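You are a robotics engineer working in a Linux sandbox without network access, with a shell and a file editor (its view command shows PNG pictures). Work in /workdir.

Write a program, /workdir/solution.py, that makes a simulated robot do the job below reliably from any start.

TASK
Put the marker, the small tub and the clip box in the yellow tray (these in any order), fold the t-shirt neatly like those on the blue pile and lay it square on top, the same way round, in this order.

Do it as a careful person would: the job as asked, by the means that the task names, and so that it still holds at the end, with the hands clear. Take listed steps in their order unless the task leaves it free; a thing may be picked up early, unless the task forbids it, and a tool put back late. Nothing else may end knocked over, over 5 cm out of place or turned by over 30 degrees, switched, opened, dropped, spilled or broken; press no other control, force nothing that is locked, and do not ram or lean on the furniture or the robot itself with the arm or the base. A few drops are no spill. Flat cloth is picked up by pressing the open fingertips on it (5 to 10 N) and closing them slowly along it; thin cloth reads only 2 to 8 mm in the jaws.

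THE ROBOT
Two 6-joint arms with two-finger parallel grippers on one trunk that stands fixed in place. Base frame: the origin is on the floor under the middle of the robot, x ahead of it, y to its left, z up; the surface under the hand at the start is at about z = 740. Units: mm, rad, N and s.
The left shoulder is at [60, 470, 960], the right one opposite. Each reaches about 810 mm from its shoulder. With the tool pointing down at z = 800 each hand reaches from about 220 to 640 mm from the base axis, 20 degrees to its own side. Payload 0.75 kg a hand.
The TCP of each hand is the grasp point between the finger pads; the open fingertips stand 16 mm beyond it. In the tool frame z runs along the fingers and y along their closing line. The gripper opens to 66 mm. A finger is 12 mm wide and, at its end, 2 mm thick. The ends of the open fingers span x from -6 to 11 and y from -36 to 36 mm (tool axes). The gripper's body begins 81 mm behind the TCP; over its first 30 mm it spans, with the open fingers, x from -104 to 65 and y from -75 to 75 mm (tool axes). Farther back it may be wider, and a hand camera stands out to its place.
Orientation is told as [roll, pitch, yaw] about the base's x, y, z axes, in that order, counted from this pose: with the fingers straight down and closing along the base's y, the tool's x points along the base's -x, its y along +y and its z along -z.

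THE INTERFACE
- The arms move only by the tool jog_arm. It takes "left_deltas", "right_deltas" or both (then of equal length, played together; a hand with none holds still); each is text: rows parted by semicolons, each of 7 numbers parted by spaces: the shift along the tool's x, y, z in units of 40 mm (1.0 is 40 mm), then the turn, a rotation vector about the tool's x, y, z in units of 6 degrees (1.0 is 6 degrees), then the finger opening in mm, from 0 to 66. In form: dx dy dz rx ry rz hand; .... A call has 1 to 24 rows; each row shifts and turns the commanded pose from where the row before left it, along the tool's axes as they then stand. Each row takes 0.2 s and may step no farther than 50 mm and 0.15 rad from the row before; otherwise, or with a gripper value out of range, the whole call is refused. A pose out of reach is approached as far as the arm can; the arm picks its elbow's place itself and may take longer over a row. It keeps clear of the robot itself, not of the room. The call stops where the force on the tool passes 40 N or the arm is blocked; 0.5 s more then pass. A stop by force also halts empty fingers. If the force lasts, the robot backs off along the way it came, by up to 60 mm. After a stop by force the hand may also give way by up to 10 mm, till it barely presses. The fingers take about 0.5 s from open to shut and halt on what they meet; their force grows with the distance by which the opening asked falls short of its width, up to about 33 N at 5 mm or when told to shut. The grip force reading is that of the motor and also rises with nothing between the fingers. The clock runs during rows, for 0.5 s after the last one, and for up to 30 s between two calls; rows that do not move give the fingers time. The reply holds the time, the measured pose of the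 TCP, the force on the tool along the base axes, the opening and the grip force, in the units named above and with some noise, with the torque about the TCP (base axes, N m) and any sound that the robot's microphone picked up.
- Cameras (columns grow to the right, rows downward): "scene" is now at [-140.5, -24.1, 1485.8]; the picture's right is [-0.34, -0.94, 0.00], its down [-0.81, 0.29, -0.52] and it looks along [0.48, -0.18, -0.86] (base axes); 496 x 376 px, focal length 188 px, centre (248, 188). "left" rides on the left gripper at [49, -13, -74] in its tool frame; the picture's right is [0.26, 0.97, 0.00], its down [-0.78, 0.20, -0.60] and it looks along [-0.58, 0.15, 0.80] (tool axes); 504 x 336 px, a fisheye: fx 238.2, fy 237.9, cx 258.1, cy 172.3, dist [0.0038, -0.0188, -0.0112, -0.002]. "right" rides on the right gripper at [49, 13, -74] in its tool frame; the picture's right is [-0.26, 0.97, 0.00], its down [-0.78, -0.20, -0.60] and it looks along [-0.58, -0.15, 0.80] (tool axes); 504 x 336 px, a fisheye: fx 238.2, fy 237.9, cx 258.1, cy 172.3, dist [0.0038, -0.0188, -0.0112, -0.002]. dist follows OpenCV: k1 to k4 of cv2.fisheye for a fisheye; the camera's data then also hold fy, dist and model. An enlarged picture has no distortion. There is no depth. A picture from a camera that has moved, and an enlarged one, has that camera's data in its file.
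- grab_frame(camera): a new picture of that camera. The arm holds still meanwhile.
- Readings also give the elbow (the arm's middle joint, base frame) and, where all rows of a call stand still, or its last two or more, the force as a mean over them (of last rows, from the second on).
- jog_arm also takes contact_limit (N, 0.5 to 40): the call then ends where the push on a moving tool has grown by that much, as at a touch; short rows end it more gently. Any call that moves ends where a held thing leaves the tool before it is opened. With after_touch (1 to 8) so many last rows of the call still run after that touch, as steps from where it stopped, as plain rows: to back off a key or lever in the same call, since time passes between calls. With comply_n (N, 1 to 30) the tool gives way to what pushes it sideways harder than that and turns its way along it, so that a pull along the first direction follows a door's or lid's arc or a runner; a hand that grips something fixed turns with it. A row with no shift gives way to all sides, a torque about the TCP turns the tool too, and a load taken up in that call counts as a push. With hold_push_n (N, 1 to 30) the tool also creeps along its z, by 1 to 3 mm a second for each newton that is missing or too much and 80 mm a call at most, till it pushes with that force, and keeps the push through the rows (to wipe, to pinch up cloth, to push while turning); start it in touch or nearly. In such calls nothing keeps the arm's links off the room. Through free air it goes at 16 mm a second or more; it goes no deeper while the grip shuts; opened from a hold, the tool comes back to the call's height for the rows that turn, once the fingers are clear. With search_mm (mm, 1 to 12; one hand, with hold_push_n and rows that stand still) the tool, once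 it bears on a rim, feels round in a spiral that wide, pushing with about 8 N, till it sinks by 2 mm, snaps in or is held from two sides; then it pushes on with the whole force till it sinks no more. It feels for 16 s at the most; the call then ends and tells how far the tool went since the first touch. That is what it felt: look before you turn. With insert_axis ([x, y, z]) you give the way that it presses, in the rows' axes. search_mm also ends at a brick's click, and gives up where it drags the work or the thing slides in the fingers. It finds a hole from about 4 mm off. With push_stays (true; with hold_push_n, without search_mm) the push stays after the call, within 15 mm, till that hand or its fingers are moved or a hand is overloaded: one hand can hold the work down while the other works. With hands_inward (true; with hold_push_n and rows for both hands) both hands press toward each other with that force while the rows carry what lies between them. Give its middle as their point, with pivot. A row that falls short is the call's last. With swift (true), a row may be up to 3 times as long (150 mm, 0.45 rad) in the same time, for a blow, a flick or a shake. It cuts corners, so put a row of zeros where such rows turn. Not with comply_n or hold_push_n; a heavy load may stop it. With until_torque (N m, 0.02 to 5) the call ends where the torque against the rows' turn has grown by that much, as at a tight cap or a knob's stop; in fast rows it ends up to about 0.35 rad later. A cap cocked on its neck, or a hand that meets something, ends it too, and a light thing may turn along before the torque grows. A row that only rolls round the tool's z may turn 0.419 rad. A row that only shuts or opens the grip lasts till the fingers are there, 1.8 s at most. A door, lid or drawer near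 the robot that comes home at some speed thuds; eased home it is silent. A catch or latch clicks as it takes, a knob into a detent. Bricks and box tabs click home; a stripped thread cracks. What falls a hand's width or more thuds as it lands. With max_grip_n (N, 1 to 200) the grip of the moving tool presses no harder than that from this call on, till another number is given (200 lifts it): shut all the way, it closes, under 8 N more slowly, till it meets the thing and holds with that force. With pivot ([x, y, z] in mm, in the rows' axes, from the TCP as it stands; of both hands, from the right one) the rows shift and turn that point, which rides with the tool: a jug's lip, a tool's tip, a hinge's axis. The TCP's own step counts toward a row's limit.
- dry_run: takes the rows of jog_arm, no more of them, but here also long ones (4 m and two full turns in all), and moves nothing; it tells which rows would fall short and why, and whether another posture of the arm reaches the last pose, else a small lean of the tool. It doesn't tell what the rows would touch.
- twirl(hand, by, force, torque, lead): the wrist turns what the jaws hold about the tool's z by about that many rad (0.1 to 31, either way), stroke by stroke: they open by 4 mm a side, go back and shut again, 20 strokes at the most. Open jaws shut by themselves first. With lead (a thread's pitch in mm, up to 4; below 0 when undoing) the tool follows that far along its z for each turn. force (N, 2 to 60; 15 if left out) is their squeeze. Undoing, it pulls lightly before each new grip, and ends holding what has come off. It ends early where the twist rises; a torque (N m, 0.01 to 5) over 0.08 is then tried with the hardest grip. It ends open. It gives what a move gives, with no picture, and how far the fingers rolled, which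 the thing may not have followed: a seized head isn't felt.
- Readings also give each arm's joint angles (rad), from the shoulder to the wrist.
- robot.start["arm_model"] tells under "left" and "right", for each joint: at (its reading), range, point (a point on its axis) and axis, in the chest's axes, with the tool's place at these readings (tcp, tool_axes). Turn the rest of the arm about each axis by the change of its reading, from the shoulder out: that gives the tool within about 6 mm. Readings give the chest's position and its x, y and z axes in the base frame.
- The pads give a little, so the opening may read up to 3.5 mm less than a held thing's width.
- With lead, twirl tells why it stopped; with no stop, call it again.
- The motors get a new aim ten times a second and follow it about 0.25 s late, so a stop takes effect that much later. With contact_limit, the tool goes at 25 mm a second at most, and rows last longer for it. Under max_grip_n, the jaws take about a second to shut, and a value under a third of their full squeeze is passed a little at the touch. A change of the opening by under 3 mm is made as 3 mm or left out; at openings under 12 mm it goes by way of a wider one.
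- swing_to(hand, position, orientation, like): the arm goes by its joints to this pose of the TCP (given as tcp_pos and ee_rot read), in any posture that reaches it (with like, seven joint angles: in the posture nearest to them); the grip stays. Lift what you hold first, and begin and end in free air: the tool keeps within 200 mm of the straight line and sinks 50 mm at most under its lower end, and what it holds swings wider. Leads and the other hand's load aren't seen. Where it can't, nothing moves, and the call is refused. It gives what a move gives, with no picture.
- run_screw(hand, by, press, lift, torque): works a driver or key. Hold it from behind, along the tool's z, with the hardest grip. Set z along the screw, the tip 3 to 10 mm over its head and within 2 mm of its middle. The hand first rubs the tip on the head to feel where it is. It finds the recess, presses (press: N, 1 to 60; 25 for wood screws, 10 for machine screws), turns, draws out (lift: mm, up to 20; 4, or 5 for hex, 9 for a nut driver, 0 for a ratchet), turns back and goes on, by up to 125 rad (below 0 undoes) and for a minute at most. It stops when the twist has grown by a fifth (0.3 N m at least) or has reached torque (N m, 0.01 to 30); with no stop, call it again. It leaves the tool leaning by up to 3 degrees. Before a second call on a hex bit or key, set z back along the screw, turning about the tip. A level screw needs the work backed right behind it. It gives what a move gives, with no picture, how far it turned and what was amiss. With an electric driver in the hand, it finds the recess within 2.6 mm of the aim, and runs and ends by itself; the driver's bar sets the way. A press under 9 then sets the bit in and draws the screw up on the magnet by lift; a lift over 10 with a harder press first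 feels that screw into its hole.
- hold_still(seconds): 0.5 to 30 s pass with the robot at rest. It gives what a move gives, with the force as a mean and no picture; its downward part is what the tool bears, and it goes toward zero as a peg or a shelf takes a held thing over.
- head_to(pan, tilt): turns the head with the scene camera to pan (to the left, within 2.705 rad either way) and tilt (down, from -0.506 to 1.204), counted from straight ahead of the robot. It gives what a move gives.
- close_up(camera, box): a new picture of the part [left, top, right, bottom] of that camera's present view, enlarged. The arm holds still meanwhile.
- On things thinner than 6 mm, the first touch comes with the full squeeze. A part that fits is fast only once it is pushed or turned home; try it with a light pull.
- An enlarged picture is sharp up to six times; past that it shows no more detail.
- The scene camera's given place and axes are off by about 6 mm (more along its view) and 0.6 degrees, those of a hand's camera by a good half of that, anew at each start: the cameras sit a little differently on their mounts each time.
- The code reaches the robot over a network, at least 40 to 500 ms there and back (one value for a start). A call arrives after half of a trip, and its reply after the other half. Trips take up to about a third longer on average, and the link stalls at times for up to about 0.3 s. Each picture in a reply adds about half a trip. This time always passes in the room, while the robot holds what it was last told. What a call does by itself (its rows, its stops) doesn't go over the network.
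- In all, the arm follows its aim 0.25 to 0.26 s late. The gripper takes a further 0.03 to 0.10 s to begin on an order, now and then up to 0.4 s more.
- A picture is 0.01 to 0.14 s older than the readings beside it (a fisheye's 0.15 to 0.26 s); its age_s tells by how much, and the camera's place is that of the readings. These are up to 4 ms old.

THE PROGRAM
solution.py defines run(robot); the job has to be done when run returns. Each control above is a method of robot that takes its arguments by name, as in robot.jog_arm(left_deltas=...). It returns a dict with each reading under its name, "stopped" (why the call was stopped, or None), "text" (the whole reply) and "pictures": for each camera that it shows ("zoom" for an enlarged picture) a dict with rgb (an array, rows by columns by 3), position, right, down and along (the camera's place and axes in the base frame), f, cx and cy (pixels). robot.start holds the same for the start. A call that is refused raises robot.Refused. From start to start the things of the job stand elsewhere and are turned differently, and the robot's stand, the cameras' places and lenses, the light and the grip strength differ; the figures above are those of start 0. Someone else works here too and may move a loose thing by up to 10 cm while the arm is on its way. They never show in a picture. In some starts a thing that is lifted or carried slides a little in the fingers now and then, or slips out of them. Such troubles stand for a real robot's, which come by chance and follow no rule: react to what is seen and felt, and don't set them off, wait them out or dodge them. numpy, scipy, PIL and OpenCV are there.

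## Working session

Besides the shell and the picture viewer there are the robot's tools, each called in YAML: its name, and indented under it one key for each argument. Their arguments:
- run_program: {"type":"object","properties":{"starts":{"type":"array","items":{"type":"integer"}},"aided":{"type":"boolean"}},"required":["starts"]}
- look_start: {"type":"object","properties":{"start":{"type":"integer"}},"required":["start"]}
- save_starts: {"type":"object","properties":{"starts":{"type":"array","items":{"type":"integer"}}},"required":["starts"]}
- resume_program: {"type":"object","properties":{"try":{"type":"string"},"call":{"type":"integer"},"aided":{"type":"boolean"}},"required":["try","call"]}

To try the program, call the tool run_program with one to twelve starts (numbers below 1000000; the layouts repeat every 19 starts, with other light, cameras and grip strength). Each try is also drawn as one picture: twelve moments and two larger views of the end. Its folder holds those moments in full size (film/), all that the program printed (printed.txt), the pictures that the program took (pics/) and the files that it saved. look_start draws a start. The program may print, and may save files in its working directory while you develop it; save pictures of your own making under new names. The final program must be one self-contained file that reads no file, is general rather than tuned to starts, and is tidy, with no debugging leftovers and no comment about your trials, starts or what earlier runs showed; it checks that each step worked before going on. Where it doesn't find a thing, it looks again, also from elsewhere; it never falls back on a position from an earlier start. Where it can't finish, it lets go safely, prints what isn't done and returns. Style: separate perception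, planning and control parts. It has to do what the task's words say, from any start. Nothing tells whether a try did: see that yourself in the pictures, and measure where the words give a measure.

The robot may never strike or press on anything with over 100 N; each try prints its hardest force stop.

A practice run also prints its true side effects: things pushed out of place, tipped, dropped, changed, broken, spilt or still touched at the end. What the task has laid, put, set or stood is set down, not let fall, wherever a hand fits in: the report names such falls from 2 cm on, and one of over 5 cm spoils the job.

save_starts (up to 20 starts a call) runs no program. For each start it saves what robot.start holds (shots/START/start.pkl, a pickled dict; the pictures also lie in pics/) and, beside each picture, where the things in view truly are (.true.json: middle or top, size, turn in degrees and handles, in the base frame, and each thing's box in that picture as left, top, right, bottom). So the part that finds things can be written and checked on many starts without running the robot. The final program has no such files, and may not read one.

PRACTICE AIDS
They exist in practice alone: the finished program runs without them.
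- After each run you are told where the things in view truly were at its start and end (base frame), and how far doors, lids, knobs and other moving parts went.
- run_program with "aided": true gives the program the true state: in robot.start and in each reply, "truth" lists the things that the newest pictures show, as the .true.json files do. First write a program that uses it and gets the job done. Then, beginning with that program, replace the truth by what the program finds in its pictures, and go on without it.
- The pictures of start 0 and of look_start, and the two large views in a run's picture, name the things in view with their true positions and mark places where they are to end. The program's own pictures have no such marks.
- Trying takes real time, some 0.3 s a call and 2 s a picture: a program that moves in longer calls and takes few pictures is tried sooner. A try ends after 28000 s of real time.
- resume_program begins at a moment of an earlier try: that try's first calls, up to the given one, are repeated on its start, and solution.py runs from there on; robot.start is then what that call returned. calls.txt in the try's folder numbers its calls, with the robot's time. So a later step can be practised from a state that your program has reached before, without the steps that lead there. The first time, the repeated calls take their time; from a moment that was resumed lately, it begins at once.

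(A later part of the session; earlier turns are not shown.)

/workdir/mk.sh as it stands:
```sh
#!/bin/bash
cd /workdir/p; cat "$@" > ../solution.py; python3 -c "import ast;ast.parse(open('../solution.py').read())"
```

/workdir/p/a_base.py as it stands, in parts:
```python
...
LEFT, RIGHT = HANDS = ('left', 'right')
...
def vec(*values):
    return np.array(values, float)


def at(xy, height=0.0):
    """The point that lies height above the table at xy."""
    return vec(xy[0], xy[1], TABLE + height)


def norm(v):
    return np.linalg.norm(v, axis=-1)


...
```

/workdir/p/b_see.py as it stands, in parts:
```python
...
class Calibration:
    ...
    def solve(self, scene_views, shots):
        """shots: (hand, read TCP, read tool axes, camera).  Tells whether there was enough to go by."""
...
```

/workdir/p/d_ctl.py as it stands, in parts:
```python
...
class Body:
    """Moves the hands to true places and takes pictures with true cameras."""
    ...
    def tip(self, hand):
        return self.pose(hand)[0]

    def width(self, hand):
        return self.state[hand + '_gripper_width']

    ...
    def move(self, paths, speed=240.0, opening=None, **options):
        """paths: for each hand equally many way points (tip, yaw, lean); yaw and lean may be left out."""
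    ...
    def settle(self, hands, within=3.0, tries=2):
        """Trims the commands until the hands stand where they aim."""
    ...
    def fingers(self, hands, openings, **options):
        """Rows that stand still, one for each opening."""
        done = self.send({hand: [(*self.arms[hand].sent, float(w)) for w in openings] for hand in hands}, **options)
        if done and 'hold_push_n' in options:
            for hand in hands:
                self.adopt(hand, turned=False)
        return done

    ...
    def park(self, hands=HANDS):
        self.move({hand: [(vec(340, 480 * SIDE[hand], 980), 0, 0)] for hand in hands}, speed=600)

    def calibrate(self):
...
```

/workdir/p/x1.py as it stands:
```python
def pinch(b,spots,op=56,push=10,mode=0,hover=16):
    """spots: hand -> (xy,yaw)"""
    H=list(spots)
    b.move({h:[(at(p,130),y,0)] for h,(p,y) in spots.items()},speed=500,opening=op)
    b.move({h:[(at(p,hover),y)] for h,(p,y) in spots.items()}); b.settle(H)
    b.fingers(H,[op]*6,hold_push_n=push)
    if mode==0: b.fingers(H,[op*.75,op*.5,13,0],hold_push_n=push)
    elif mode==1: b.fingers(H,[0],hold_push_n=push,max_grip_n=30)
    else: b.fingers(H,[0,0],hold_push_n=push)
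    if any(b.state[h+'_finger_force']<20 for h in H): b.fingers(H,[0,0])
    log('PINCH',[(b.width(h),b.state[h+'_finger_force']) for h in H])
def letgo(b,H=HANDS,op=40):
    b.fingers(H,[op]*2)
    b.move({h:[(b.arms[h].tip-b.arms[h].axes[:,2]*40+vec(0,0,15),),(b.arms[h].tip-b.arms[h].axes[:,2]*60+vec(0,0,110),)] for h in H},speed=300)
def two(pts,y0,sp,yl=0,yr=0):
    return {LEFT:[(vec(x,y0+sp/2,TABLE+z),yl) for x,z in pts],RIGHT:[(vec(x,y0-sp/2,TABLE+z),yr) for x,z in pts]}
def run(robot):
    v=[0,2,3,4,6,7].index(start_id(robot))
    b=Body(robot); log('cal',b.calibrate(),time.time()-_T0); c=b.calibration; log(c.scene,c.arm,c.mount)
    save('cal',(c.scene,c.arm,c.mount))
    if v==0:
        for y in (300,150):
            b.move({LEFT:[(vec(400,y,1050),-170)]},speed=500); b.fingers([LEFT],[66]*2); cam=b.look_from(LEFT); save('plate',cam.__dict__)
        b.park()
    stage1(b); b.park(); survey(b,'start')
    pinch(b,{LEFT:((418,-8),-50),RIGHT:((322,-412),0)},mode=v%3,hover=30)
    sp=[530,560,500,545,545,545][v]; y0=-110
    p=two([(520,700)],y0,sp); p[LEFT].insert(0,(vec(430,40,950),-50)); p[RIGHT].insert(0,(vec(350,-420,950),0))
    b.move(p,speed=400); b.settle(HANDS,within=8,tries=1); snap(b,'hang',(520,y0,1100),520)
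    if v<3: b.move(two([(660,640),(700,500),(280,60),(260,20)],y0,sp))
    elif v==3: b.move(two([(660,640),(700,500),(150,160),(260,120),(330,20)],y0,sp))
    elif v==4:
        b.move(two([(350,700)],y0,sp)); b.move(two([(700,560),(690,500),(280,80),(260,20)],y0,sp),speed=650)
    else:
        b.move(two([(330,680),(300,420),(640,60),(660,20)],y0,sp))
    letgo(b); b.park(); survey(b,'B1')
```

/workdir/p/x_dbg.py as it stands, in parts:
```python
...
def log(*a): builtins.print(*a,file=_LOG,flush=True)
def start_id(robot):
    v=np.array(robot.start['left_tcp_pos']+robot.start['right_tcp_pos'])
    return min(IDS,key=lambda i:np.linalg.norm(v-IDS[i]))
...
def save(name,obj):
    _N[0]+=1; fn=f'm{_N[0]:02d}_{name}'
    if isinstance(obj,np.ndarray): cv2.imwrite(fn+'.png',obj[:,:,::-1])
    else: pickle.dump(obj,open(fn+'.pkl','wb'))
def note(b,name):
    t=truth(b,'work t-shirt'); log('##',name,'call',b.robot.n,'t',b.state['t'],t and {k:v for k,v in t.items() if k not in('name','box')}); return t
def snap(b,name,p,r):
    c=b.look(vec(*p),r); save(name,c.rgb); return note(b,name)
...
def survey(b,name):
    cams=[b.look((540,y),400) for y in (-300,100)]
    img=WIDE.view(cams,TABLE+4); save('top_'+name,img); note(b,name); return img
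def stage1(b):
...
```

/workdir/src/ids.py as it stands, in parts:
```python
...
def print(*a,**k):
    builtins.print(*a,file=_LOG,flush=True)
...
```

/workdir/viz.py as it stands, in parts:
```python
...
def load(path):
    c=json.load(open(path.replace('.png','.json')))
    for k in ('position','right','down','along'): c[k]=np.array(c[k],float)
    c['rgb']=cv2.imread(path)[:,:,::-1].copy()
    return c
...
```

run_program:
  starts: [0,2,3,4,6,7]
  aided: true

```text
start 0: the program ran to its end; ended at 150 s after 109 calls; force stops 0; side effects: none; picture: runs/010_start0/film.png
truly, at the start (base frame, mm): marker middle [644.0, 165.0, 750.0], turned -50.0 degrees; yellow tray top [347.0, 167.0, 744.0], turned -89.0 degrees; small tub middle [491.0, 227.0, 763.0], turned -79.0 degrees; clip box middle [515.0, 84.0, 754.0], turned -105.0 degrees; work t-shirt middle [543.0, -171.0, 757.0], its own corners (two of the hem, then the upper outer ends) [[769.0, -450.0, 742.0], [291.0, -436.0, 742.0], [457.0, 14.0, 743.0], [637.0, -1.0, 741.0]], the middle of its top edge [566.0, -48.0, 776.0], 49% lying open; yellow tray middle [347.0, 167.0, 755.0], turned -89.0 degrees
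truly, at the end (base frame, mm): marker middle [367.0, 429.0, 754.0], turned -88.0 degrees; yellow tray top [405.0, 427.0, 744.0], turned -88.0 degrees; small tub middle [441.0, 475.0, 767.0], turned -78.0 degrees; clip box middle [432.0, 383.0, 758.0], turned -88.0 degrees; work t-shirt middle [600.0, 153.0, 764.0], its own corners (two of the hem, then the upper outer ends) [[503.0, 92.0, 742.0], [596.0, 148.0, 746.0], [277.0, 155.0, 742.0], [730.0, 169.0, 741.0]], the middle of its top edge [605.0, 187.0, 765.0], 24% lying open; yellow tray middle [405.0, 427.0, 755.0], turned -88.0 degrees; folded blue t-shirt middle [508.0, -749.0, 769.0], turned -95.0 degrees; folded blue t-shirt middle [525.0, -752.0, 749.0], turned -97.0 degrees

start 2: the program ran to its end; ended at 137 s after 104 calls; force stops 0; side effects: none; picture: runs/010_start2/film.png
truly, at the start (base frame, mm): marker middle [660.0, 170.0, 750.0], turned -77.0 degrees; yellow tray top [356.0, 161.0, 744.0], turned -94.0 degrees; small tub middle [513.0, 242.0, 763.0], turned -73.0 degrees; clip box middle [518.0, 136.0, 754.0], turned -93.0 degrees; work t-shirt middle [543.0, -171.0, 757.0], its own corners (two of the hem, then the upper outer ends) [[769.0, -450.0, 742.0], [291.0, -436.0, 742.0], [457.0, 14.0, 743.0], [637.0, -1.0, 741.0]], the middle of its top edge [566.0, -48.0, 776.0], 49% lying open; yellow tray middle [356.0, 161.0, 755.0], turned -94.0 degrees
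truly, at the end (base frame, mm): marker middle [355.0, 433.0, 754.0], turned -93.0 degrees; yellow tray top [395.0, 428.0, 744.0], turned -94.0 degrees; small tub middle [428.0, 469.0, 767.0], turned -72.0 degrees; clip box middle [418.0, 385.0, 758.0], turned -93.0 degrees; work t-shirt middle [589.0, 198.0, 763.0], its own corners (two of the hem, then the upper outer ends) [[693.0, 148.0, 742.0], [690.0, 72.0, 742.0], [278.0, 156.0, 741.0], [782.0, 265.0, 741.0]], the middle of its top edge [527.0, 229.0, 741.0], 26% lying open; yellow tray middle [395.0, 428.0, 755.0], turned -94.0 degrees; folded blue t-shirt middle [550.0, -740.0, 769.0], turned -91.0 degrees; folded blue t-shirt middle [567.0, -739.0, 749.0], turned -94.0 degrees

start 3: the program ran to its end; ended at 151 s after 105 calls; force stops 0; side effects: none; picture: runs/010_start3/film.png
truly, at the start (base frame, mm): marker middle [569.0, 117.0, 750.0], turned -92.0 degrees; yellow tray top [346.0, 233.0, 744.0], turned -90.0 degrees; small tub middle [494.0, 239.0, 763.0], turned -80.0 degrees; clip box middle [497.0, 126.0, 754.0], turned -131.0 degrees; work t-shirt middle [543.0, -171.0, 757.0], its own corners (two of the hem, then the upper outer ends) [[769.0, -450.0, 742.0], [291.0, -436.0, 742.0], [457.0, 14.0, 743.0], [637.0, -1.0, 741.0]], the middle of its top edge [566.0, -48.0, 776.0], 49% lying open; yellow tray middle [346.0, 233.0, 755.0], turned -90.0 degrees
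truly, at the end (base frame, mm): marker middle [361.0, 428.0, 754.0], turned -90.0 degrees; yellow tray top [403.0, 430.0, 744.0], turned -90.0 degrees; small tub middle [433.0, 484.0, 767.0], turned -79.0 degrees; clip box middle [426.0, 388.0, 758.0], turned -89.0 degrees; work t-shirt middle [574.0, 156.0, 766.0], its own corners (two of the hem, then the upper outer ends) [[664.0, 94.0, 741.0], [635.0, 167.0, 747.0], [304.0, 141.0, 741.0], [713.0, 193.0, 741.0]], the middle of its top edge [546.0, 169.0, 741.0], 23% lying open; yellow tray middle [403.0, 430.0, 755.0], turned -90.0 degrees; folded blue t-shirt middle [594.0, -725.0, 769.0], turned -80.0 degrees; folded blue t-shirt middle [608.0, -709.0, 749.0], turned -83.0 degrees

start 4: the program ran to its end; ended at 153 s after 103 calls; force stops 0; side effects: none; picture: runs/010_start4/film.png
truly, at the start (base frame, mm): marker middle [609.0, 145.0, 750.0], turned -73.0 degrees; yellow tray top [362.0, 210.0, 744.0], turned -90.0 degrees; small tub middle [504.0, 238.0, 763.0], turned -73.0 degrees; clip box middle [497.0, 127.0, 754.0], turned -101.0 degrees; work t-shirt middle [543.0, -171.0, 757.0], its own corners (two of the hem, then the upper outer ends) [[769.0, -449.0, 742.0], [292.0, -436.0, 742.0], [457.0, 14.0, 743.0], [637.0, 0.0, 741.0]], the middle of its top edge [566.0, -48.0, 776.0], 49% lying open; yellow tray middle [362.0, 210.0, 755.0], turned -90.0 degrees
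truly, at the end (base frame, mm): marker middle [355.0, 430.0, 754.0], turned -90.0 degrees; yellow tray top [397.0, 433.0, 744.0], turned -89.0 degrees; small tub middle [426.0, 473.0, 767.0], turned -69.0 degrees; clip box middle [421.0, 389.0, 758.0], turned -90.0 degrees; work t-shirt middle [499.0, 150.0, 762.0], its own corners (two of the hem, then the upper outer ends) [[469.0, 37.0, 742.0], [573.0, 181.0, 746.0], [305.0, 198.0, 759.0], [650.0, 142.0, 741.0]], the middle of its top edge [474.0, 265.0, 742.0], 25% lying open; yellow tray middle [397.0, 433.0, 755.0], turned -89.0 degrees; folded blue t-shirt middle [556.0, -735.0, 769.0], turned -82.0 degrees; folded blue t-shirt middle [570.0, -721.0, 749.0], turned -84.0 degrees

start 6: the program ran to its end; ended at 124 s after 103 calls; force stops 0; side effects: none; picture: runs/010_start6/film.png
truly, at the start (base frame, mm): marker middle [624.0, 192.0, 750.0], turned -71.0 degrees; yellow tray top [365.0, 190.0, 744.0], turned -90.0 degrees; small tub middle [505.0, 253.0, 763.0], turned -78.0 degrees; clip box middle [510.0, 139.0, 754.0], turned -102.0 degrees; work t-shirt middle [543.0, -171.0, 757.0], its own corners (two of the hem, then the upper outer ends) [[769.0, -450.0, 742.0], [291.0, -436.0, 742.0], [457.0, 14.0, 743.0], [637.0, -1.0, 741.0]], the middle of its top edge [566.0, -48.0, 776.0], 49% lying open; yellow tray middle [365.0, 190.0, 755.0], turned -90.0 degrees
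truly, at the end (base frame, mm): marker middle [359.0, 431.0, 754.0], turned -90.0 degrees; yellow tray top [399.0, 430.0, 744.0], turned -90.0 degrees; small tub middle [433.0, 473.0, 767.0], turned -79.0 degrees; clip box middle [423.0, 383.0, 758.0], turned -89.0 degrees; work t-shirt middle [556.0, 151.0, 764.0], its own corners (two of the hem, then the upper outer ends) [[404.0, 96.0, 742.0], [679.0, 233.0, 742.0], [265.0, 179.0, 741.0], [540.0, 138.0, 741.0]], the middle of its top edge [624.0, 217.0, 792.0], 19% lying open; yellow tray middle [399.0, 430.0, 755.0], turned -90.0 degrees

start 7: the program ran to its end; ended at 123 s after 101 calls; force stops 0; side effects: none; picture: runs/010_start7/film.png
truly, at the start (base frame, mm): marker middle [575.0, 169.0, 750.0], turned -88.0 degrees; yellow tray top [344.0, 221.0, 744.0], turned -91.0 degrees; small tub middle [502.0, 232.0, 763.0], turned -48.0 degrees; clip box middle [497.0, 105.0, 754.0], turned -74.0 degrees; work t-shirt middle [543.0, -171.0, 757.0], its own corners (two of the hem, then the upper outer ends) [[769.0, -450.0, 742.0], [291.0, -436.0, 742.0], [457.0, 14.0, 743.0], [637.0, -1.0, 741.0]], the middle of its top edge [566.0, -48.0, 776.0], 49% lying open; yellow tray middle [344.0, 221.0, 755.0], turned -91.0 degrees
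truly, at the end (base frame, mm): marker middle [354.0, 423.0, 754.0], turned -91.0 degrees; yellow tray top [396.0, 426.0, 744.0], turned -91.0 degrees; small tub middle [430.0, 473.0, 767.0], turned -48.0 degrees; clip box middle [417.0, 379.0, 758.0], turned -90.0 degrees; work t-shirt middle [392.0, 163.0, 768.0], its own corners (two of the hem, then the upper outer ends) [[467.0, 49.0, 742.0], [269.0, 251.0, 747.0], [647.0, 158.0, 745.0], [390.0, 191.0, 741.0]], the middle of its top edge [346.0, 239.0, 809.0], 20% lying open; yellow tray middle [396.0, 426.0, 755.0], turned -91.0 degrees; folded blue t-shirt middle [534.0, -762.0, 769.0], turned -97.0 degrees; folded blue t-shirt middle [550.0, -763.0, 749.0], turned -100.0 degrees
```

```bash
cd /workdir && python3 ms.py 010 hang 3 && f=$(find runs/010_start0 -name log.txt) && head -c 1500 $f && grep -A30 '## start' $f | cut -c1-260; for s in 2 3 4 6 7; do grep -B4 -A3 PINCH $(find runs/010_start$s -name log.txt) | cut -c1-250; echo; done
```

```text
  #9 t=11.5 r=8 n=5 {'swift': True} L[343. 404. 980.] e[-7.  4. -5.] a[0. 1. 1.] F[-4.  1. -2.] w65.9 R[ 343. -409.  979.] e[-7. -9. -6.] a[-0.  1. -1.] F[-3.  1. -2.] w65.9 
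  #10 t=12.6 r=8 n=2 {} L[345. 400. 979.] e[-5.  0. -6.] a[ 0.  1. -0.] F[-4.  1. -1.] w65.9 R[ 345. -406.  979.] e[-5. -6. -6.] a[-0.  1. -0.] F[-4. -1. -1.] w65.9 
  #13 t=14.7 r=11 n=3 {'swift': True} L[547. 302. 978.] e[-3.  2. -7.] a[ 0.  1. -0.] F[-6.  3. -2.] w65.9 R[ 549. -303.  980.] e[-1. -3. -5.] a[-0.  1.  0.] F[-7. -2. -2.] w65.9 
  #14 t=15.8 r=12 n=2 {} L[549. 301. 979.] e[-1.  1. -6.] a[0. 1. 0.] F[-7.  2. -3.] w65.9 R[ 552. -302.  980.] e[ 2. -2. -5.] a[-0.  1.  0.] F[-9. -3. -3.] w65.9 
  #17 t=18.4 r=15 n=5 {'swift': True} L[549. 301. 983.] e[-1.  1. -2.] a[0. 1. 1.] F[-3.  1. -0.] w65.9 R[ 551. -301.  978.] e[ 1. -1. -7.] a[-0.  1. -0.] F[-1. -1. -0.] w65.9 
  #18 t=19.5 r=16 n=2 {} L[549. 301. 982.] e[-1.  1. -3.] a[0. 1. 0.] F[-3.  1. -0.] w65.9 R[ 550. -301.  978.] e[ 0. -1. -7.] a[-0.  1. -0.] F[-2. -2. -1.] w65.9 
  #21 t=21.5 r=19 n=2 {'swift': True} L[571. 171. 959.] e[  1.   1. -26.] a[ 2.  3. -0.] F[ 9. -5.  1.] w65.9 R[ 568. -172.  962.] e[ -2.  -2. -23.] a[-1.  2.  0.] F[8. 5. 2.] w65.9 
  #22 t=22.6 r=19 n=2 {} L[571. 171. 959.] e[  1.   1. -26.] a[2. 3. 0.] F[ 8. -5.  2.] w65.9 R[ 567. -172.  962.] e[ -3.  -2. -23.] a[-1.  3.  0.] F[6. 4. 1.] w65.9 
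  #25 t=24.8 r=22 n=4 {'swift': True} L[335. 151. 969.] e[  5.   1. -16.] a[ 1.  1. -0.] F[ 4. -5. -0.] w65.9 R[ 334. -149. ## start call 93 t 119.1 {'centre': [543.0, -171.0, 757.0], 'corners': [[378.0, -31.0, 749.0], [291.0, -436.0, 742.0], [769.0, -450.0, 742.0], [664.0, 1.0, 742.0]], 'top_z': 820.0, 'own_corners': [[769.0, -450.0, 742.0], [291.0, -436.0, 742.0], [457.0, 14.0, 7
  #94 t=122.1 r=108 n=6 {'swift': True} L[414.  -3. 881.] e[-4.  5. 11.] a[1. 0. 1.] F[-6.  8. -1.] w56.4 R[ 321. -413.  865.] e[-1. -1. -5.] a[-0.  0.  0.] F[ 0. -1.  3.] w56.0 
  #95 t=123.5 r=109 n=3 {} L[418.  -7. 783.] e[-0.  1. 13.] a[ 1. -0.  0.] F[-4.  5.  1.] w56.4 R[ 315. -414.  764.] e[-7. -2. -6.] a[-0.  1.  0.] F[-3.  0.  2.] w56.0 
  #96 t=124.4 r=113 n=1 {} L[417.  -8. 770.] e[-1.  0. -0.] a[1. 0. 0.] F[-4.  4.  2.] w56.4 R[ 320. -413.  766.] e[-2. -1. -4.] a[-0.  1. -0.] F[-2. -2. -1.] w56.0 
  #97 t=125.4 r=118 n=1 {} R[ 320. -413.  767.] e[-2. -1. -3.] a[-0.  1. -0.] F[-2. -0. -3.] w56.0 
  #98 t=127.3 r=129 n=6 {'hold_push_n': 10} L[417.  -9. 744.] e[ -1.  -1. -26.] a[ 1.  0. -0.] F[-7.  8.  2.] w56.4 R[ 327. -410.  753.] e[  5.   2. -17.] a[ 0. -1. -0.] F[-1. -1.  1.] w56.0 
  #99 t=131.2 r=156 n=4 {'hold_push_n': 10} L[422. -16. 744.] e[ 5. -8. -1.] a[-1. -1. -0.] F[-1.  1. 12.] w4.6 R[ 328. -410.  744.] e[ 1.  1. -9.] a[ 0. -1.  0.] F[-2. -2. 11.] w0.0 
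PINCH [(4.6, 33.1), (0.0, 26.1)]
  #100 t=134.0 r=181 n=10 {'swift': True} L[ 513.  173. 1408.] e[ -7.  18. -32.] a[ 2.  2. -1.] F[ 5. -3.  5.] w4.0 R[ 539. -374. 1419.] e[ 19.   1. -21.] a[-0.  2.  0.] F[-1.  0. -3.] w0.0 
  #101 t=135.1 r=189 n=1 {} L[ 511.  166. 1458.] e[-9. 11. 18.] a[-2. -2.  0.] F[ -6.   4. -10.] w4.0 R[ 523. -374. 1444.] e[3. 1. 4.] a[ 0. -1.  0.] F[-0.  0. -4.] w0.0 
## hang call 102 t 135.1 {'centre': [523.0, 154.0, 1071.0], 'corners': [[488.0, 43.0, 742.0], [576.0, 89.0, 775.0], [605.0, 204.0, 824.0], [440.0, 219.0, 1041.0]], 'top_z': 1469.0, 'own_corners': [[488.0, 43.0, 742.0], [423.0, 128.0, 954.0], [513.0, 168.0, 144
  #104 t=144.6 r=259 n=38 {} L[265. 142. 777.] e[  5. -13.  17.] a[-3. -3.  1.] F[ 1. -1.  1.] w4.0 R[ 238. -376.  778.] e[-22.  -1.  18.] a[ 0. -3.  0.] F[-4. -2.  1.] w0.0 
  #105 t=146.0 r=266 n=2 {} L[264. 143. 776.] e[  4. -12.  16.] a[-3. -2.  1.] F[-0.  0.  2.] w39.9 R[ 239. -376.  777.] e[-21.  -1.  17.] a[ 0. -3.  0.] F[-2. -1.  1.] w40.1 
  #106 t=147.4 r=268 n=3 {'swift': True} L[259. 152. 927.] e[-1. -3. -3.] a[-0. -1.  1.] F[ 0. -0. -3.] w39.9 R[ 250. -375.  940.] e[-20.   0.  11.] a[ 0. -2. -0.] F[ 0.  0. -4.] w40.1 
  #107 t=148.7 r=269 n=3 {'swift': True} L[336. 463. 975.] e[ -4. -17.  -5.] a[-2. -1. -0.] F[ 1.  2. -2.] w39.9 R[ 319. -477.  993.] e[-21.   3.  13.] a[ 1. -3.  0.] F[-3. -0. -2.] w40.1 
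## B1 call 109 t 148.7 {'centre': [600.0, 153.0, 764.0], 'corners': [[256.0, 145.0, 753.0], [713.0, 56.0, 750.0], [793.0, 192.0, 741.0], [255.0, 152.0, 761.0]], 'top_z': 823.0, 'own_corners': [[503.0, 92.0, 742.0], [596.0, 148.0, 746.0], [277.0, 155.0, 742.0],
  #91 t=114.4 r=103 n=1 {} L[417.  -8. 758.] e[ -1.   0. -12.] a[ 1.  0. -0.] F[ 5. -8. -0.] w56.3 R[ 321. -412.  768.] e[-1. -0. -2.] a[-0.  0. -0.] F[-4. -2.  1.] w56.0 
  #92 t=115.3 r=107 n=1 {} L[416.  -6. 760.] e[ -2.   2. -10.] a[ 0.  0. -0.] F[  8. -10.  -2.] w56.3 
  #93 t=117.2 r=117 n=6 {'hold_push_n': 10} L[420. -11. 759.] e[  2.  -3. -11.] a[-1. -1. -0.] F[-2.  4.  1.] w56.3 R[ 323. -411.  748.] e[  1.   1. -22.] a[-0.  0. -0.] F[-1. -1.  3.] w56.0 
  #94 t=119.9 r=137 n=1 {'hold_push_n': 10, 'max_grip_n': 30} L[424. -17. 741.] e[  4.  -5. -18.] a[-2. -1. -0.] F[-6.  7. 11.] w1.4 R[ 325. -410.  742.] e[ 3.  1. -6.] a[ 0. -0. -0.] F[-1. -1. 16.] w0.0 
PINCH [(1.4, 32.9), (0.0, 25.2)]
  #95 t=122.8 r=160 n=10 {'swift': True} L[ 518.  169. 1413.] e[ -2.  -1. -27.] a[-0.  1.  0.] F[-1.  0. -3.] w1.4 R[ 542. -385. 1419.] e[ 22.   5. -21.] a[-1.  2. -0.] F[2. 0. 2.] w0.0 
  #96 t=123.7 r=167 n=1 {} L[ 509.  176. 1457.] e[-11.   6.  17.] a[-1. -2.  0.] F[-5.  4. -8.] w1.4 R[ 522. -388. 1441.] e[2. 2. 1.] a[ 0. -0.  0.] F[2. 1. 1.] w0.0 
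## hang call 97 t 123.7 {'centre': [513.0, 188.0, 1119.0], 'corners': [[420.0, 138.0, 1199.0], [525.0, 92.0, 1008.0], [592.0, 237.0, 852.0], [520.0, 296.0, 912.0]], 'top_z': 1472.0, 'own_corners': [[579.0, 150.0, 763.0], [525.0, 92.0, 1008.0], [475.0

  #87 t=100.9 r=99 n=1 {} L[418.  -7. 767.] e[-0.  1. -3.] a[0. 0. 0.] F[ 0. -1.  2.] w56.4 R[ 320. -413.  767.] e[-2. -1. -3.] a[-0.  1.  0.] F[-3. -1.  1.] w55.9 
  #88 t=101.7 r=99 n=1 {} L[418.  -7. 767.] e[-0.  1. -3.] a[0. 0. 0.] F[-3.  4.  1.] w56.4 R[ 321. -412.  767.] e[-1. -0. -3.] a[-0.  0. -0.] F[-1. -0. -0.] w55.9 
  #89 t=103.5 r=105 n=6 {'hold_push_n': 10} L[419.  -8. 747.] e[  1.  -0. -23.] a[ 0. -0. -0.] F[ 1. -0.  2.] w56.4 R[ 326. -412.  751.] e[  4.   0. -19.] a[ 0. -1. -0.] F[0. 1. 3.] w55.9 
  #90 t=106.1 r=124 n=2 {'hold_push_n': 10} L[420. -10. 739.] e[ 1. -2. -9.] a[-1. -0.  0.] F[-6. 10. 13.] w0.0 R[ 329. -411.  742.] e[ 2.  1. -9.] a[ 0. -1. -0.] F[ 2.  0. 14.] w0.0 
PINCH [(0.0, 30.8), (0.0, 25.2)]
  #91 t=108.9 r=152 n=10 {'swift': True} L[ 529.  133. 1407.] e[  9.  -7. -33.] a[ 2.  3. -0.] F[-0. -1. -1.] w0.0 R[ 539. -356. 1422.] e[ 19.   4. -18.] a[-0.  2. -0.] F[3. 1. 3.] w0.0 
  #92 t=109.7 r=162 n=1 {} L[ 508.  150. 1462.] e[-12.  10.  22.] a[-2. -2.  0.] F[-4.  5. -9.] w0.0 R[ 522. -359. 1441.] e[2. 1. 1.] a[ 0. -0. -0.] F[-0. -0. -3.] w0.0 
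## hang call 93 t 109.7 {'centre': [527.0, 131.0, 1107.0], 'corners': [[432.0, 195.0, 1191.0], [517.0, 19.0, 828.0], [637.0, 98.0, 849.0], [563.0, 219.0, 947.0]], 'top_z': 1475.0, 'own_corners': [[553.0, 32.0, 767.0], [450.0, 148.0, 998.0], [470.0, 1

  #90 t=122.1 r=116 n=1 {} R[ 320. -413.  766.] e[-2. -1. -4.] a[-0.  1. -0.] F[ 0. -0. -3.] w56.1 
  #91 t=124.1 r=128 n=6 {'hold_push_n': 10} L[420. -10. 747.] e[  2.  -2. -23.] a[-0. -0.  0.] F[-2.  2.  1.] w56.5 R[ 327. -411.  752.] e[  5.   1. -18.] a[ 0. -1. -0.] F[1. 0. 2.] w56.1 
  #92 t=131.1 r=171 n=4 {'hold_push_n': 10} L[422. -13. 740.] e[ 3. -3. -7.] a[-1. -1. -0.] F[-2.  2. 13.] w4.2 R[ 327. -411.  742.] e[ -0.   0. -10.] a[ 0. -1. -0.] F[ 1.  0. 12.] w0.0 
  #93 t=132.3 r=178 n=2 {} L[422. -13. 740.] e[0. 0. 0.] a[-1. -1. -0.] F[-0.  2. 12.] w4.2 R[ 327. -411.  742.] e[0. 0. 0.] a[ 0. -1. -0.] F[ 1. -0. 11.] w0.0 
PINCH [(4.2, 9.1), (0.0, 26.1)]
  #94 t=135.2 r=198 n=10 {'swift': True} L[ 518.  156. 1414.] e[ -2.  -6. -26.] a[ 1.  2. -0.] F[-0.  0. -4.] w3.8 R[ 540. -381. 1421.] e[ 20.   2. -19.] a[-0.  2.  0.] F[-2. -2. -4.] w0.0 
  #95 t=136.3 r=205 n=1 {} L[ 509.  170. 1457.] e[-11.   8.  17.] a[-1. -2.  0.] F[ -6.   4. -10.] w3.8 R[ 525. -381. 1437.] e[ 5.  1. -3.] a[-0. -0. -0.] F[ 1. -0. -2.] w0.0 
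## hang call 96 t 136.3 {'centre': [517.0, 170.0, 1047.0], 'corners': [[416.0, 190.0, 925.0], [487.0, 23.0, 742.0], [611.0, 172.0, 808.0], [474.0, 275.0, 1023.0]], 'top_z': 1462.0, 'own_corners': [[487.0, 23.0, 742.0], [416.0, 190.0, 925.0], [512.0, 

  #90 t=102.7 r=100 n=1 {} R[ 322. -413.  767.] e[-0. -1. -3.] a[-0.  1. -0.] F[-4. -1. -2.] w56.0 
  #91 t=104.5 r=110 n=6 {'hold_push_n': 10} L[418.  -7. 743.] e[ -0.   1. -27.] a[ 0.  0. -0.] F[-5.  6.  3.] w56.6 R[ 325. -412.  749.] e[  3.   0. -21.] a[ 0. -0. -0.] F[ 1. -0.  2.] w56.0 
  #92 t=110.1 r=162 n=1 {'hold_push_n': 10, 'max_grip_n': 30} L[421. -14. 742.] e[ 3. -6. -1.] a[-1. -1. -0.] F[-2.  0. 12.] w8.3 R[ 326. -412.  742.] e[ 1.  0. -7.] a[ 0. -1. -0.] F[-1. -1. 12.] w0.0 
  #93 t=111.1 r=172 n=2 {} L[421. -14. 742.] e[-0. -0.  0.] a[-1. -1. -0.] F[-1.  1. 12.] w8.3 R[ 326. -412.  742.] e[-0.  0.  0.] a[ 0. -1. -0.] F[-0. -2. 10.] w0.0 
PINCH [(8.3, 6.8), (0.0, 22.3)]
  #94 t=113.8 r=197 n=10 {'swift': True} L[ 524.  165. 1405.] e[  4.   3. -35.] a[ 2.  3. -0.] F[ 1.  0. -4.] w4.5 R[ 534. -378. 1423.] e[ 14.   4. -17.] a[-0.  2.  0.] F[5. 0. 8.] w0.0 
  #95 t=114.7 r=204 n=1 {} L[ 508.  174. 1463.] e[-12.  12.  23.] a[-2. -2.  0.] F[ -6.   3. -10.] w4.5 R[ 525. -380. 1439.] e[ 5.  2. -1.] a[ 0. -0. -0.] F[-0.  1. -2.] w0.0 
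## hang call 96 t 114.7 {'centre': [517.0, 139.0, 1063.0], 'corners': [[429.0, 206.0, 914.0], [484.0, 20.0, 742.0], [585.0, 56.0, 825.0], [550.0, 230.0, 941.0]], 'top_z': 1470.0, 'own_corners': [[484.0, 20.0, 742.0], [550.0, 230.0, 941.0], [521.0, 17

  #88 t=102.6 r=103 n=1 {} L[416.  -8. 761.] e[-2.  0. -9.] a[ 0.  0. -0.] F[ 4. -7.  0.] w55.6 R[ 321. -412.  768.] e[-1. -0. -2.] a[-0.  1. -0.] F[-2. -1. -1.] w56.0 
  #89 t=104.4 r=113 n=6 {'hold_push_n': 10} L[416.  -9. 746.] e[ -2.  -1. -24.] a[-0.  0. -0.] F[-6.  8.  3.] w55.6 R[ 324. -412.  751.] e[  2.   0. -19.] a[ 0. -0. -0.] F[-0.  1.  2.] w56.0 
  #90 t=106.6 r=131 n=2 {'hold_push_n': 10} L[421. -16. 743.] e[ 5. -7. -3.] a[-1. -1. -0.] F[-6.  6. 11.] w4.5 R[ 326. -411.  743.] e[ 2.  0. -9.] a[-0. -1. -0.] F[-5. -1. 21.] w0.0 
  #91 t=107.7 r=140 n=2 {} L[421. -16. 743.] e[0. 0. 0.] a[-1. -1. -0.] F[-5.  5. 12.] w4.5 R[ 326. -411.  743.] e[-0. -0.  0.] a[-0. -1. -0.] F[-5. -1. 20.] w0.0 
PINCH [(4.5, 17.1), (0.0, 21.8)]
  #92 t=110.3 r=162 n=10 {'swift': True} L[ 519.  171. 1405.] e[ -1.   8. -35.] a[ 1.  2. -0.] F[ 4. -3.  4.] w3.8 R[ 540. -377. 1420.] e[ 20.   5. -20.] a[-0.  3. -0.] F[-1. -1. -3.] w0.0 
  #93 t=111.2 r=168 n=1 {} L[ 511.  173. 1458.] e[-9. 10. 18.] a[-1. -2.  0.] F[-6.  4. -9.] w3.8 R[ 523. -381. 1444.] e[3. 2. 4.] a[ 0. -1.  0.] F[4. 2. 6.] w0.0 
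## hang call 94 t 111.2 {'centre': [520.0, 148.0, 1062.0], 'corners': [[424.0, 110.0, 880.0], [517.0, 21.0, 742.0], [627.0, 152.0, 819.0], [448.0, 246.0, 948.0]], 'top_z': 1473.0, 'own_corners': [[517.0, 21.0, 742.0], [462.0, 248.0, 947.0], [522.0, 1
```

View /workdir/tmp/a.png

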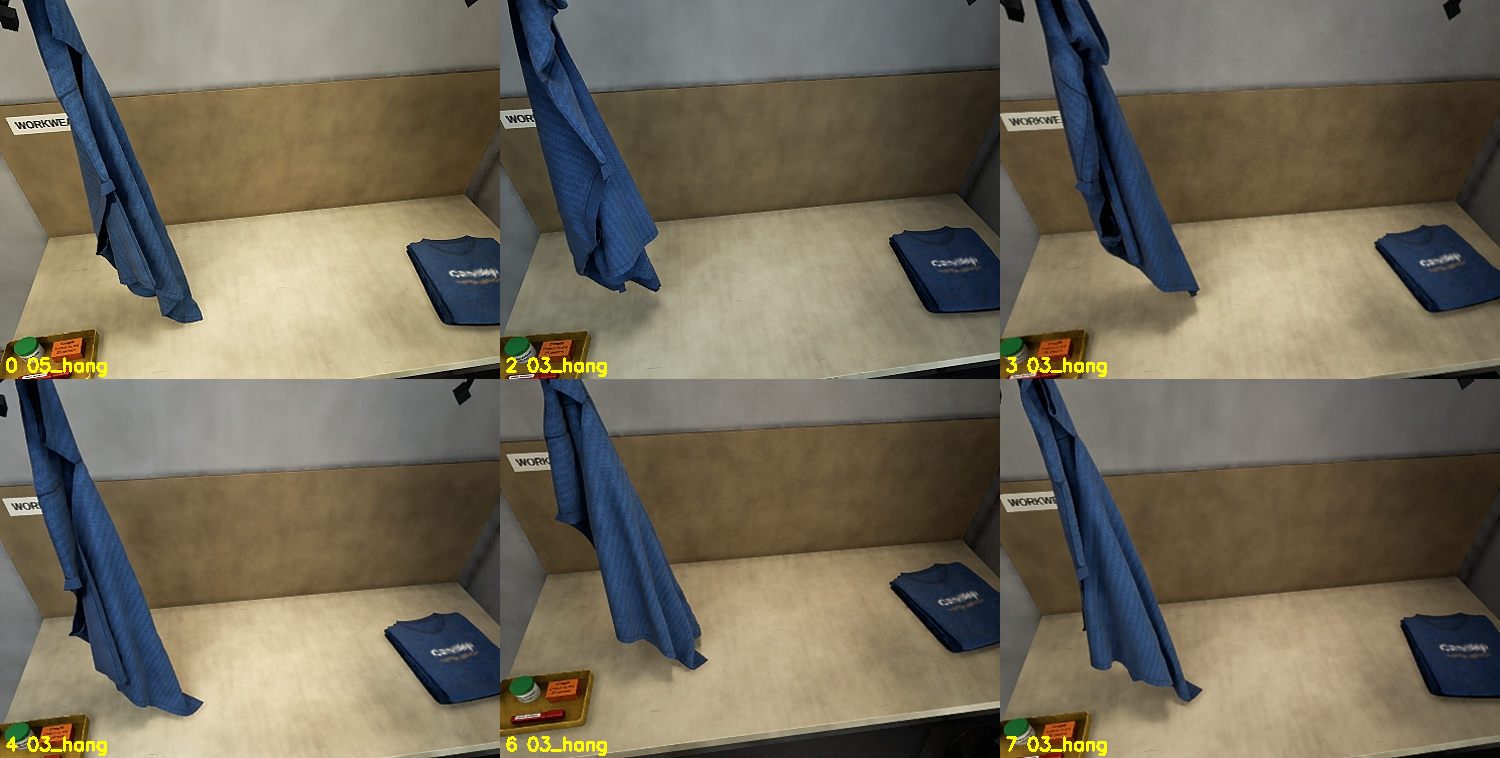

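```bash
cd /workdir && python3 ms.py 010 top_start 2 tmp/a.png 0,3 && python3 - <<'E'
import pickle,glob,cv2,numpy as np
ims=[]
for f in sorted(glob.glob('runs/010_start0/**/*plate.pkl',recursive=True)):
    d=pickle.load(open(f,'rb')); ims.append(d['rgb'][:,:,::-1]); print(d['position'],d['axes'])
cv2.imwrite('tmp/b.png',cv2.resize(np.hstack(ims),None,fx=1.5,fy=1.5))
E
for s in 0 2 3 4 6 7; do grep -A2 '^cal' $(find runs/010_start$s -name log.txt) | cut -c1-450|head -2; grep -c MOVED $(find runs/010_start$s -name log.txt); done
```

```text
[ 446.7924958   327.53995834 1141.82203016] [[ 0.4302956  -0.71781721 -0.54722973]
 [-0.90269946 -0.34700761 -0.25467379]
 [-0.0070462   0.60353643 -0.79727292]]
[ 446.76110643  175.79480114 1143.32966464] [[ 0.42292769 -0.7217158  -0.54803037]
 [-0.90612515 -0.34328385 -0.24730594]
 [-0.00970236  0.60118178 -0.79903797]]
cal True 44.77867269515991
[-0.2 -0.7  0.6 -1.7 -5.7 -2.1] {'left': array([-1. ,  0.3,  0. ,  3.4, -0.1, -1.6, -1.5, -2.5,  1.6]), 'right': array([ 0.8,  0.4, -0. , -1.8, -0.2, -0.7,  0.5, -0.6,  3.5])} {'left': array([ 0.1,  0.3,  0.2, -2.6, -0.7, -4. ]), 'right': array([-0.1, -0.1, -0.1,  2.4,  3.5, -4.9])}
0
cal True 40.676440715789795
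[-0.1  0.2  0.5  1.5  2.3  2.9] {'left': array([ 0.5,  0.1,  0.2, -1.3, -0.3,  0.3, -0.2,  0.2,  1.4]), 'right': array([ 0.4,  0.1,  0. , -1.4,  1.5,  2.8,  5.1,  3. ,  1.2])} {'left': array([-0.1,  0.2,  0.1,  1.9,  1.9,  5.3]), 'right': array([ 0.1,  0.1,  0.1,  2.3, -0.6, -2.7])}
0
cal True 45.139979124069214
[ 0.5  0.4 -0.2 -2.4  2.7  0. ] {'left': array([  0.4,  -0.1,  -0.3,  -0.8,  -3.7,   2.4, -14.4,   0.9,  -3.3]), 'right': array([-0. , -0.4,  0.8, -0.2, -0.7, -2.2,  2.7,  2.4,  0.8])} {'left': array([ 0.1, -0.4, -0.2, -0.3, -1.2, -4.6]), 'right': array([0.1, 0. , 0. , 1.1, 2.5, 0.1])}
0
cal True 48.20584440231323
[ 0.8  0.1  0.   0.7 -3.5 -3.1] {'left': array([ 0.2,  0.2, -0.1, -0.4, -2.4,  1.5, -7.3, -0.7, -0. ]), 'right': array([  0.2,  -0.1,  -0.3,  -1.1,  -3.3,   2. , -12.3,   1.4,  -1.3])} {'left': array([-0.3, -0. , -0. ,  1.6, -1.4, -6.1]), 'right': array([ 0.1, -0.1, -0. , -0.6, -1.3,  0.3])}
0
cal True 41.72997307777405
[ 0.3 -0.2 -0.2 -1.1 -2.1 -1.1] {'left': array([-0.3, -0. ,  0.1,  0.5, -0.7,  0.6, -0.4,  1. , -0.2]), 'right': array([-0.1, -0.2,  0.4, -0.4, -1.5, -2.5, -4.1,  0.1,  0.7])} {'left': array([ 0.2, -0.1, -0.1,  0.3,  0.8,  2.6]), 'right': array([-0.1, -0.3, -0.2,  3.8,  3.3, -2.5])}
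0
cal True 46.1146445274353
[ 0.3 -0.   0.3  3.1  0.4  0.8] {'left': array([ 0.5, -0.2,  0.8, -0.9,  0. ,  2. ,  4.4,  1.5,  1.3]), 'right': array([ 0.2, -0.2,  0.8,  0.1,  0.6,  0.9,  5.5, -0.1,  2.3])} {'left': array([ 0.2,  0. ,  0. ,  3.8, -0.9,  4.7]), 'right': array([-0.3, -0.2, -0.1, -2.1,  3.2,  1.7])}
0
```

View /workdir/tmp/a.png

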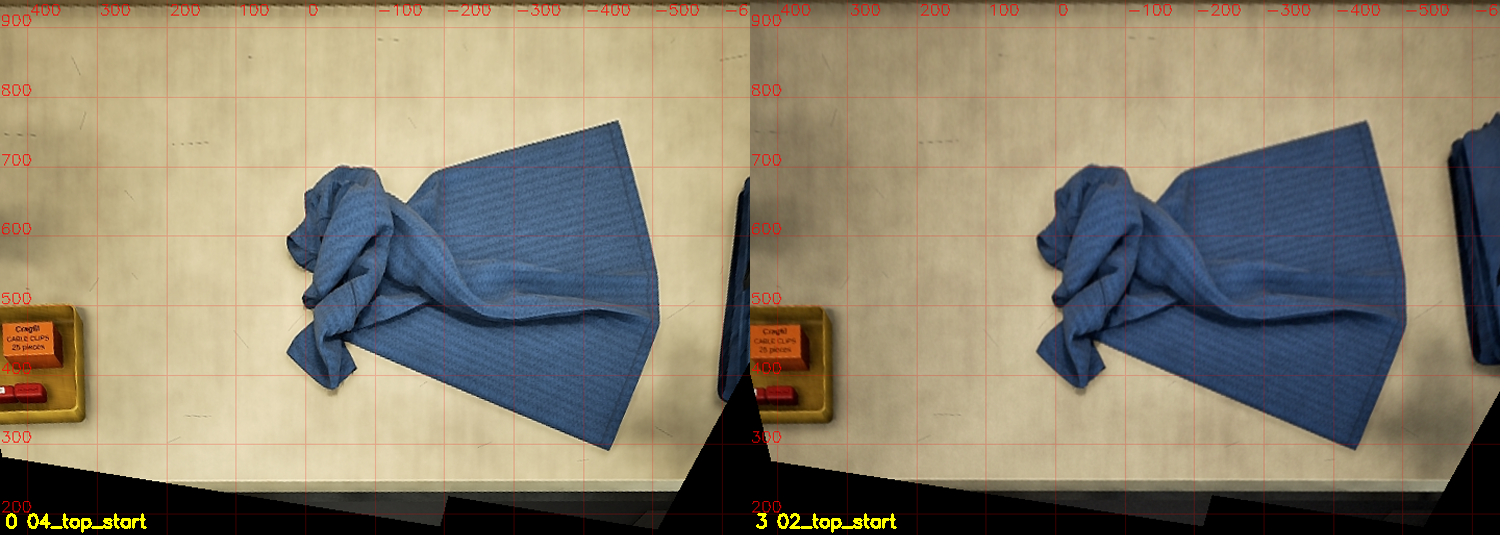

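View /workdir/tmp/b.png

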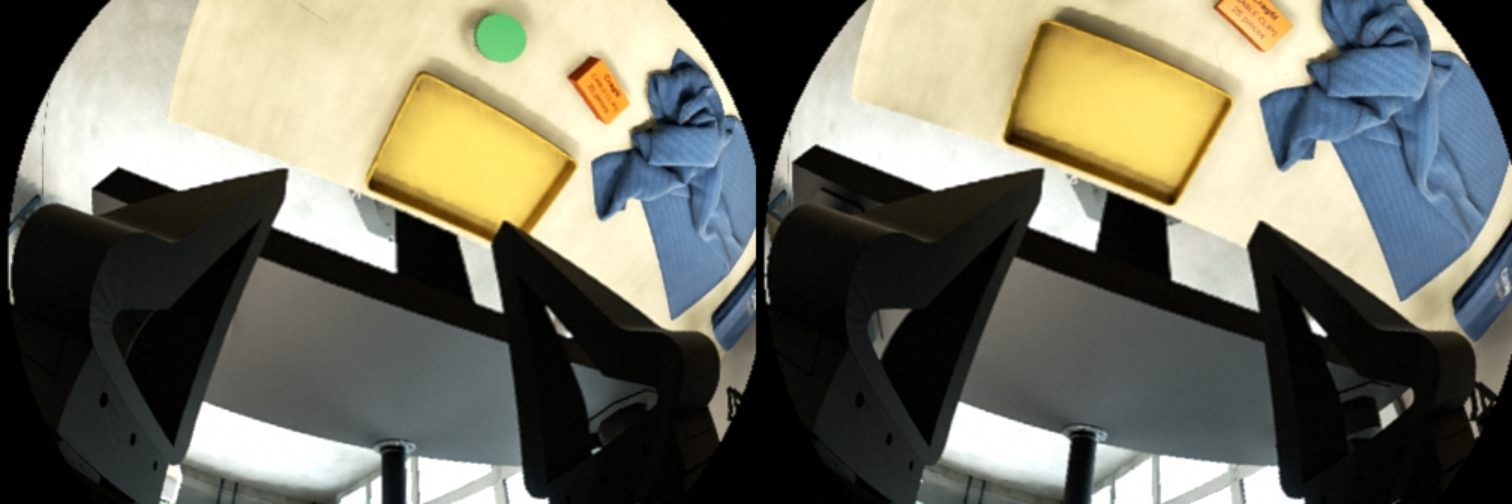

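```bash
cd /workdir && python3 - <<'E'
import pickle,glob,cv2,numpy as np
ds=[pickle.load(open(f,'rb')) for f in sorted(glob.glob('runs/010_start0/**/*plate.pkl',recursive=True))]
def ray(d,px):
    p=(np.array(px)-d['centre'])/d['focal']; r=np.linalg.norm(p); a=r
    for _ in range(30): a=r/np.polyval([*d['fisheye'][::-1],1],a*a)
    return d['axes']@np.r_[p/r*np.sin(a),np.cos(a)]
def tri(pa,pb):
    A=np.zeros((3,3));b=np.zeros(3)
    for d,p in zip(ds,(pa,pb)):
        r=ray(d,np.array(p)/1.5); M=np.eye(3)-np.outer(r,r); A+=M; b+=M@d['position']
    return np.linalg.solve(A,b).round()
print(tri((93,187),(794-756,163)),tri((118,168),(812-756,145)),tri((168,120),(852-756,99)),tri((395,445),(1085-756,432)))
E
```

```text
[163. 618. 818.] [187. 590. 792.] [248. 551. 735.] [-199.    4.  838.]
```

```bash
cd /workdir && python3 - <<'E'
s=open('p/x1.py').read()
a=s.index('def pinch'); b=s.index('def letgo')
s=s[:a]+'''def pinch(b,spots,op=56,push=10,mode=0,hover=25):
    """spots: hand -> (xy,yaw)"""
    H=list(spots)
    b.move({h:[(at(p,130),y,0)] for h,(p,y) in spots.items()},speed=500,opening=op)
    b.move({h:[(at(p,hover),y)] for h,(p,y) in spots.items()}); b.settle(H)
    b.move({h:[(at(p,-2),y)] for h,(p,y) in spots.items()},speed=100)
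    for k in range(3):
        z=[b.tip(h)[2] for h in H]
        b.fingers(H,[op]*4,hold_push_n=push)
        if all(b.state[h+'_force'][2]>0.6*push or zz-b.tip(h)[2]<1.5 for h,zz in zip(H,z)): break
    if mode==0: b.fingers(H,[op*.75,op*.5,13,0],hold_push_n=push)
    elif mode==1: b.fingers(H,[0],hold_push_n=push,max_grip_n=30)
    else: b.fingers(H,[0,0],hold_push_n=push)
    if any(b.state[h+'_finger_force']<20 for h in H): b.fingers(H,[0,0])
    log('PINCH',[(b.width(h),b.state[h+'_finger_force']) for h in H])
'''+s[b:s.index('def run')]
open('p/x_lib.py','w').write(s)
open('p/x1.py','w').write('''def run(robot):
    v=[0,2,3,4,6,7,8,9].index(start_id(robot))
    b=Body(robot); log('cal',b.calibrate(),time.time()-_T0); c=b.calibration
    save('cal',(c.scene,c.arm,c.mount))
    stage1(b); b.park(); note(b,'ready')
    pinch(b,{LEFT:((420,-8),-50),RIGHT:((334,-403),-23)},mode=v%2*2,hover=35)
    sp=[530,560,500,545,545,545,545,530][v]; y0=-70
    p=two([(520,700)],y0,sp); p[LEFT].insert(0,(vec(430,40,950),-50)); p[RIGHT].insert(0,(vec(350,-400,950),0))
    b.move(p,speed=400)
    if v in (6,7):
        b.move(two([(520,600),(520,700)]*2,y0,sp),speed=700)
    snap(b,'hang',(520,y0,1100),560)
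    if v in (0,1,2,6): b.move(two([(660,640),(700,500),(280,60),(260,20)],y0,sp))
    elif v==3: b.move(two([(660,640),(700,500),(230,300),(230,150),(330,20)],y0,sp))
    elif v==4:
        b.move(two([(380,700)],y0,sp)); b.move(two([(700,560),(690,500),(280,80),(260,20)],y0,sp),speed=650)
    else:
        b.move(two([(400,680),(300,560),(205,540),(215,260),(300,100),(700,160),(700,20)],y0,sp))
    letgo(b); b.park(); survey(b,'B1')
''')
E
./mk.sh a_base.py b_see.py c_plan.py d_ctl.py x_dbg.py x_lib.py x1.py; python3 mock.py 0 4 6 7 8 9 2>&1 | tail -12
```

```text
0 ok 97
4 ok 95
6 ok 90
7 ok 96
8 ok 96
9 ok 99
```

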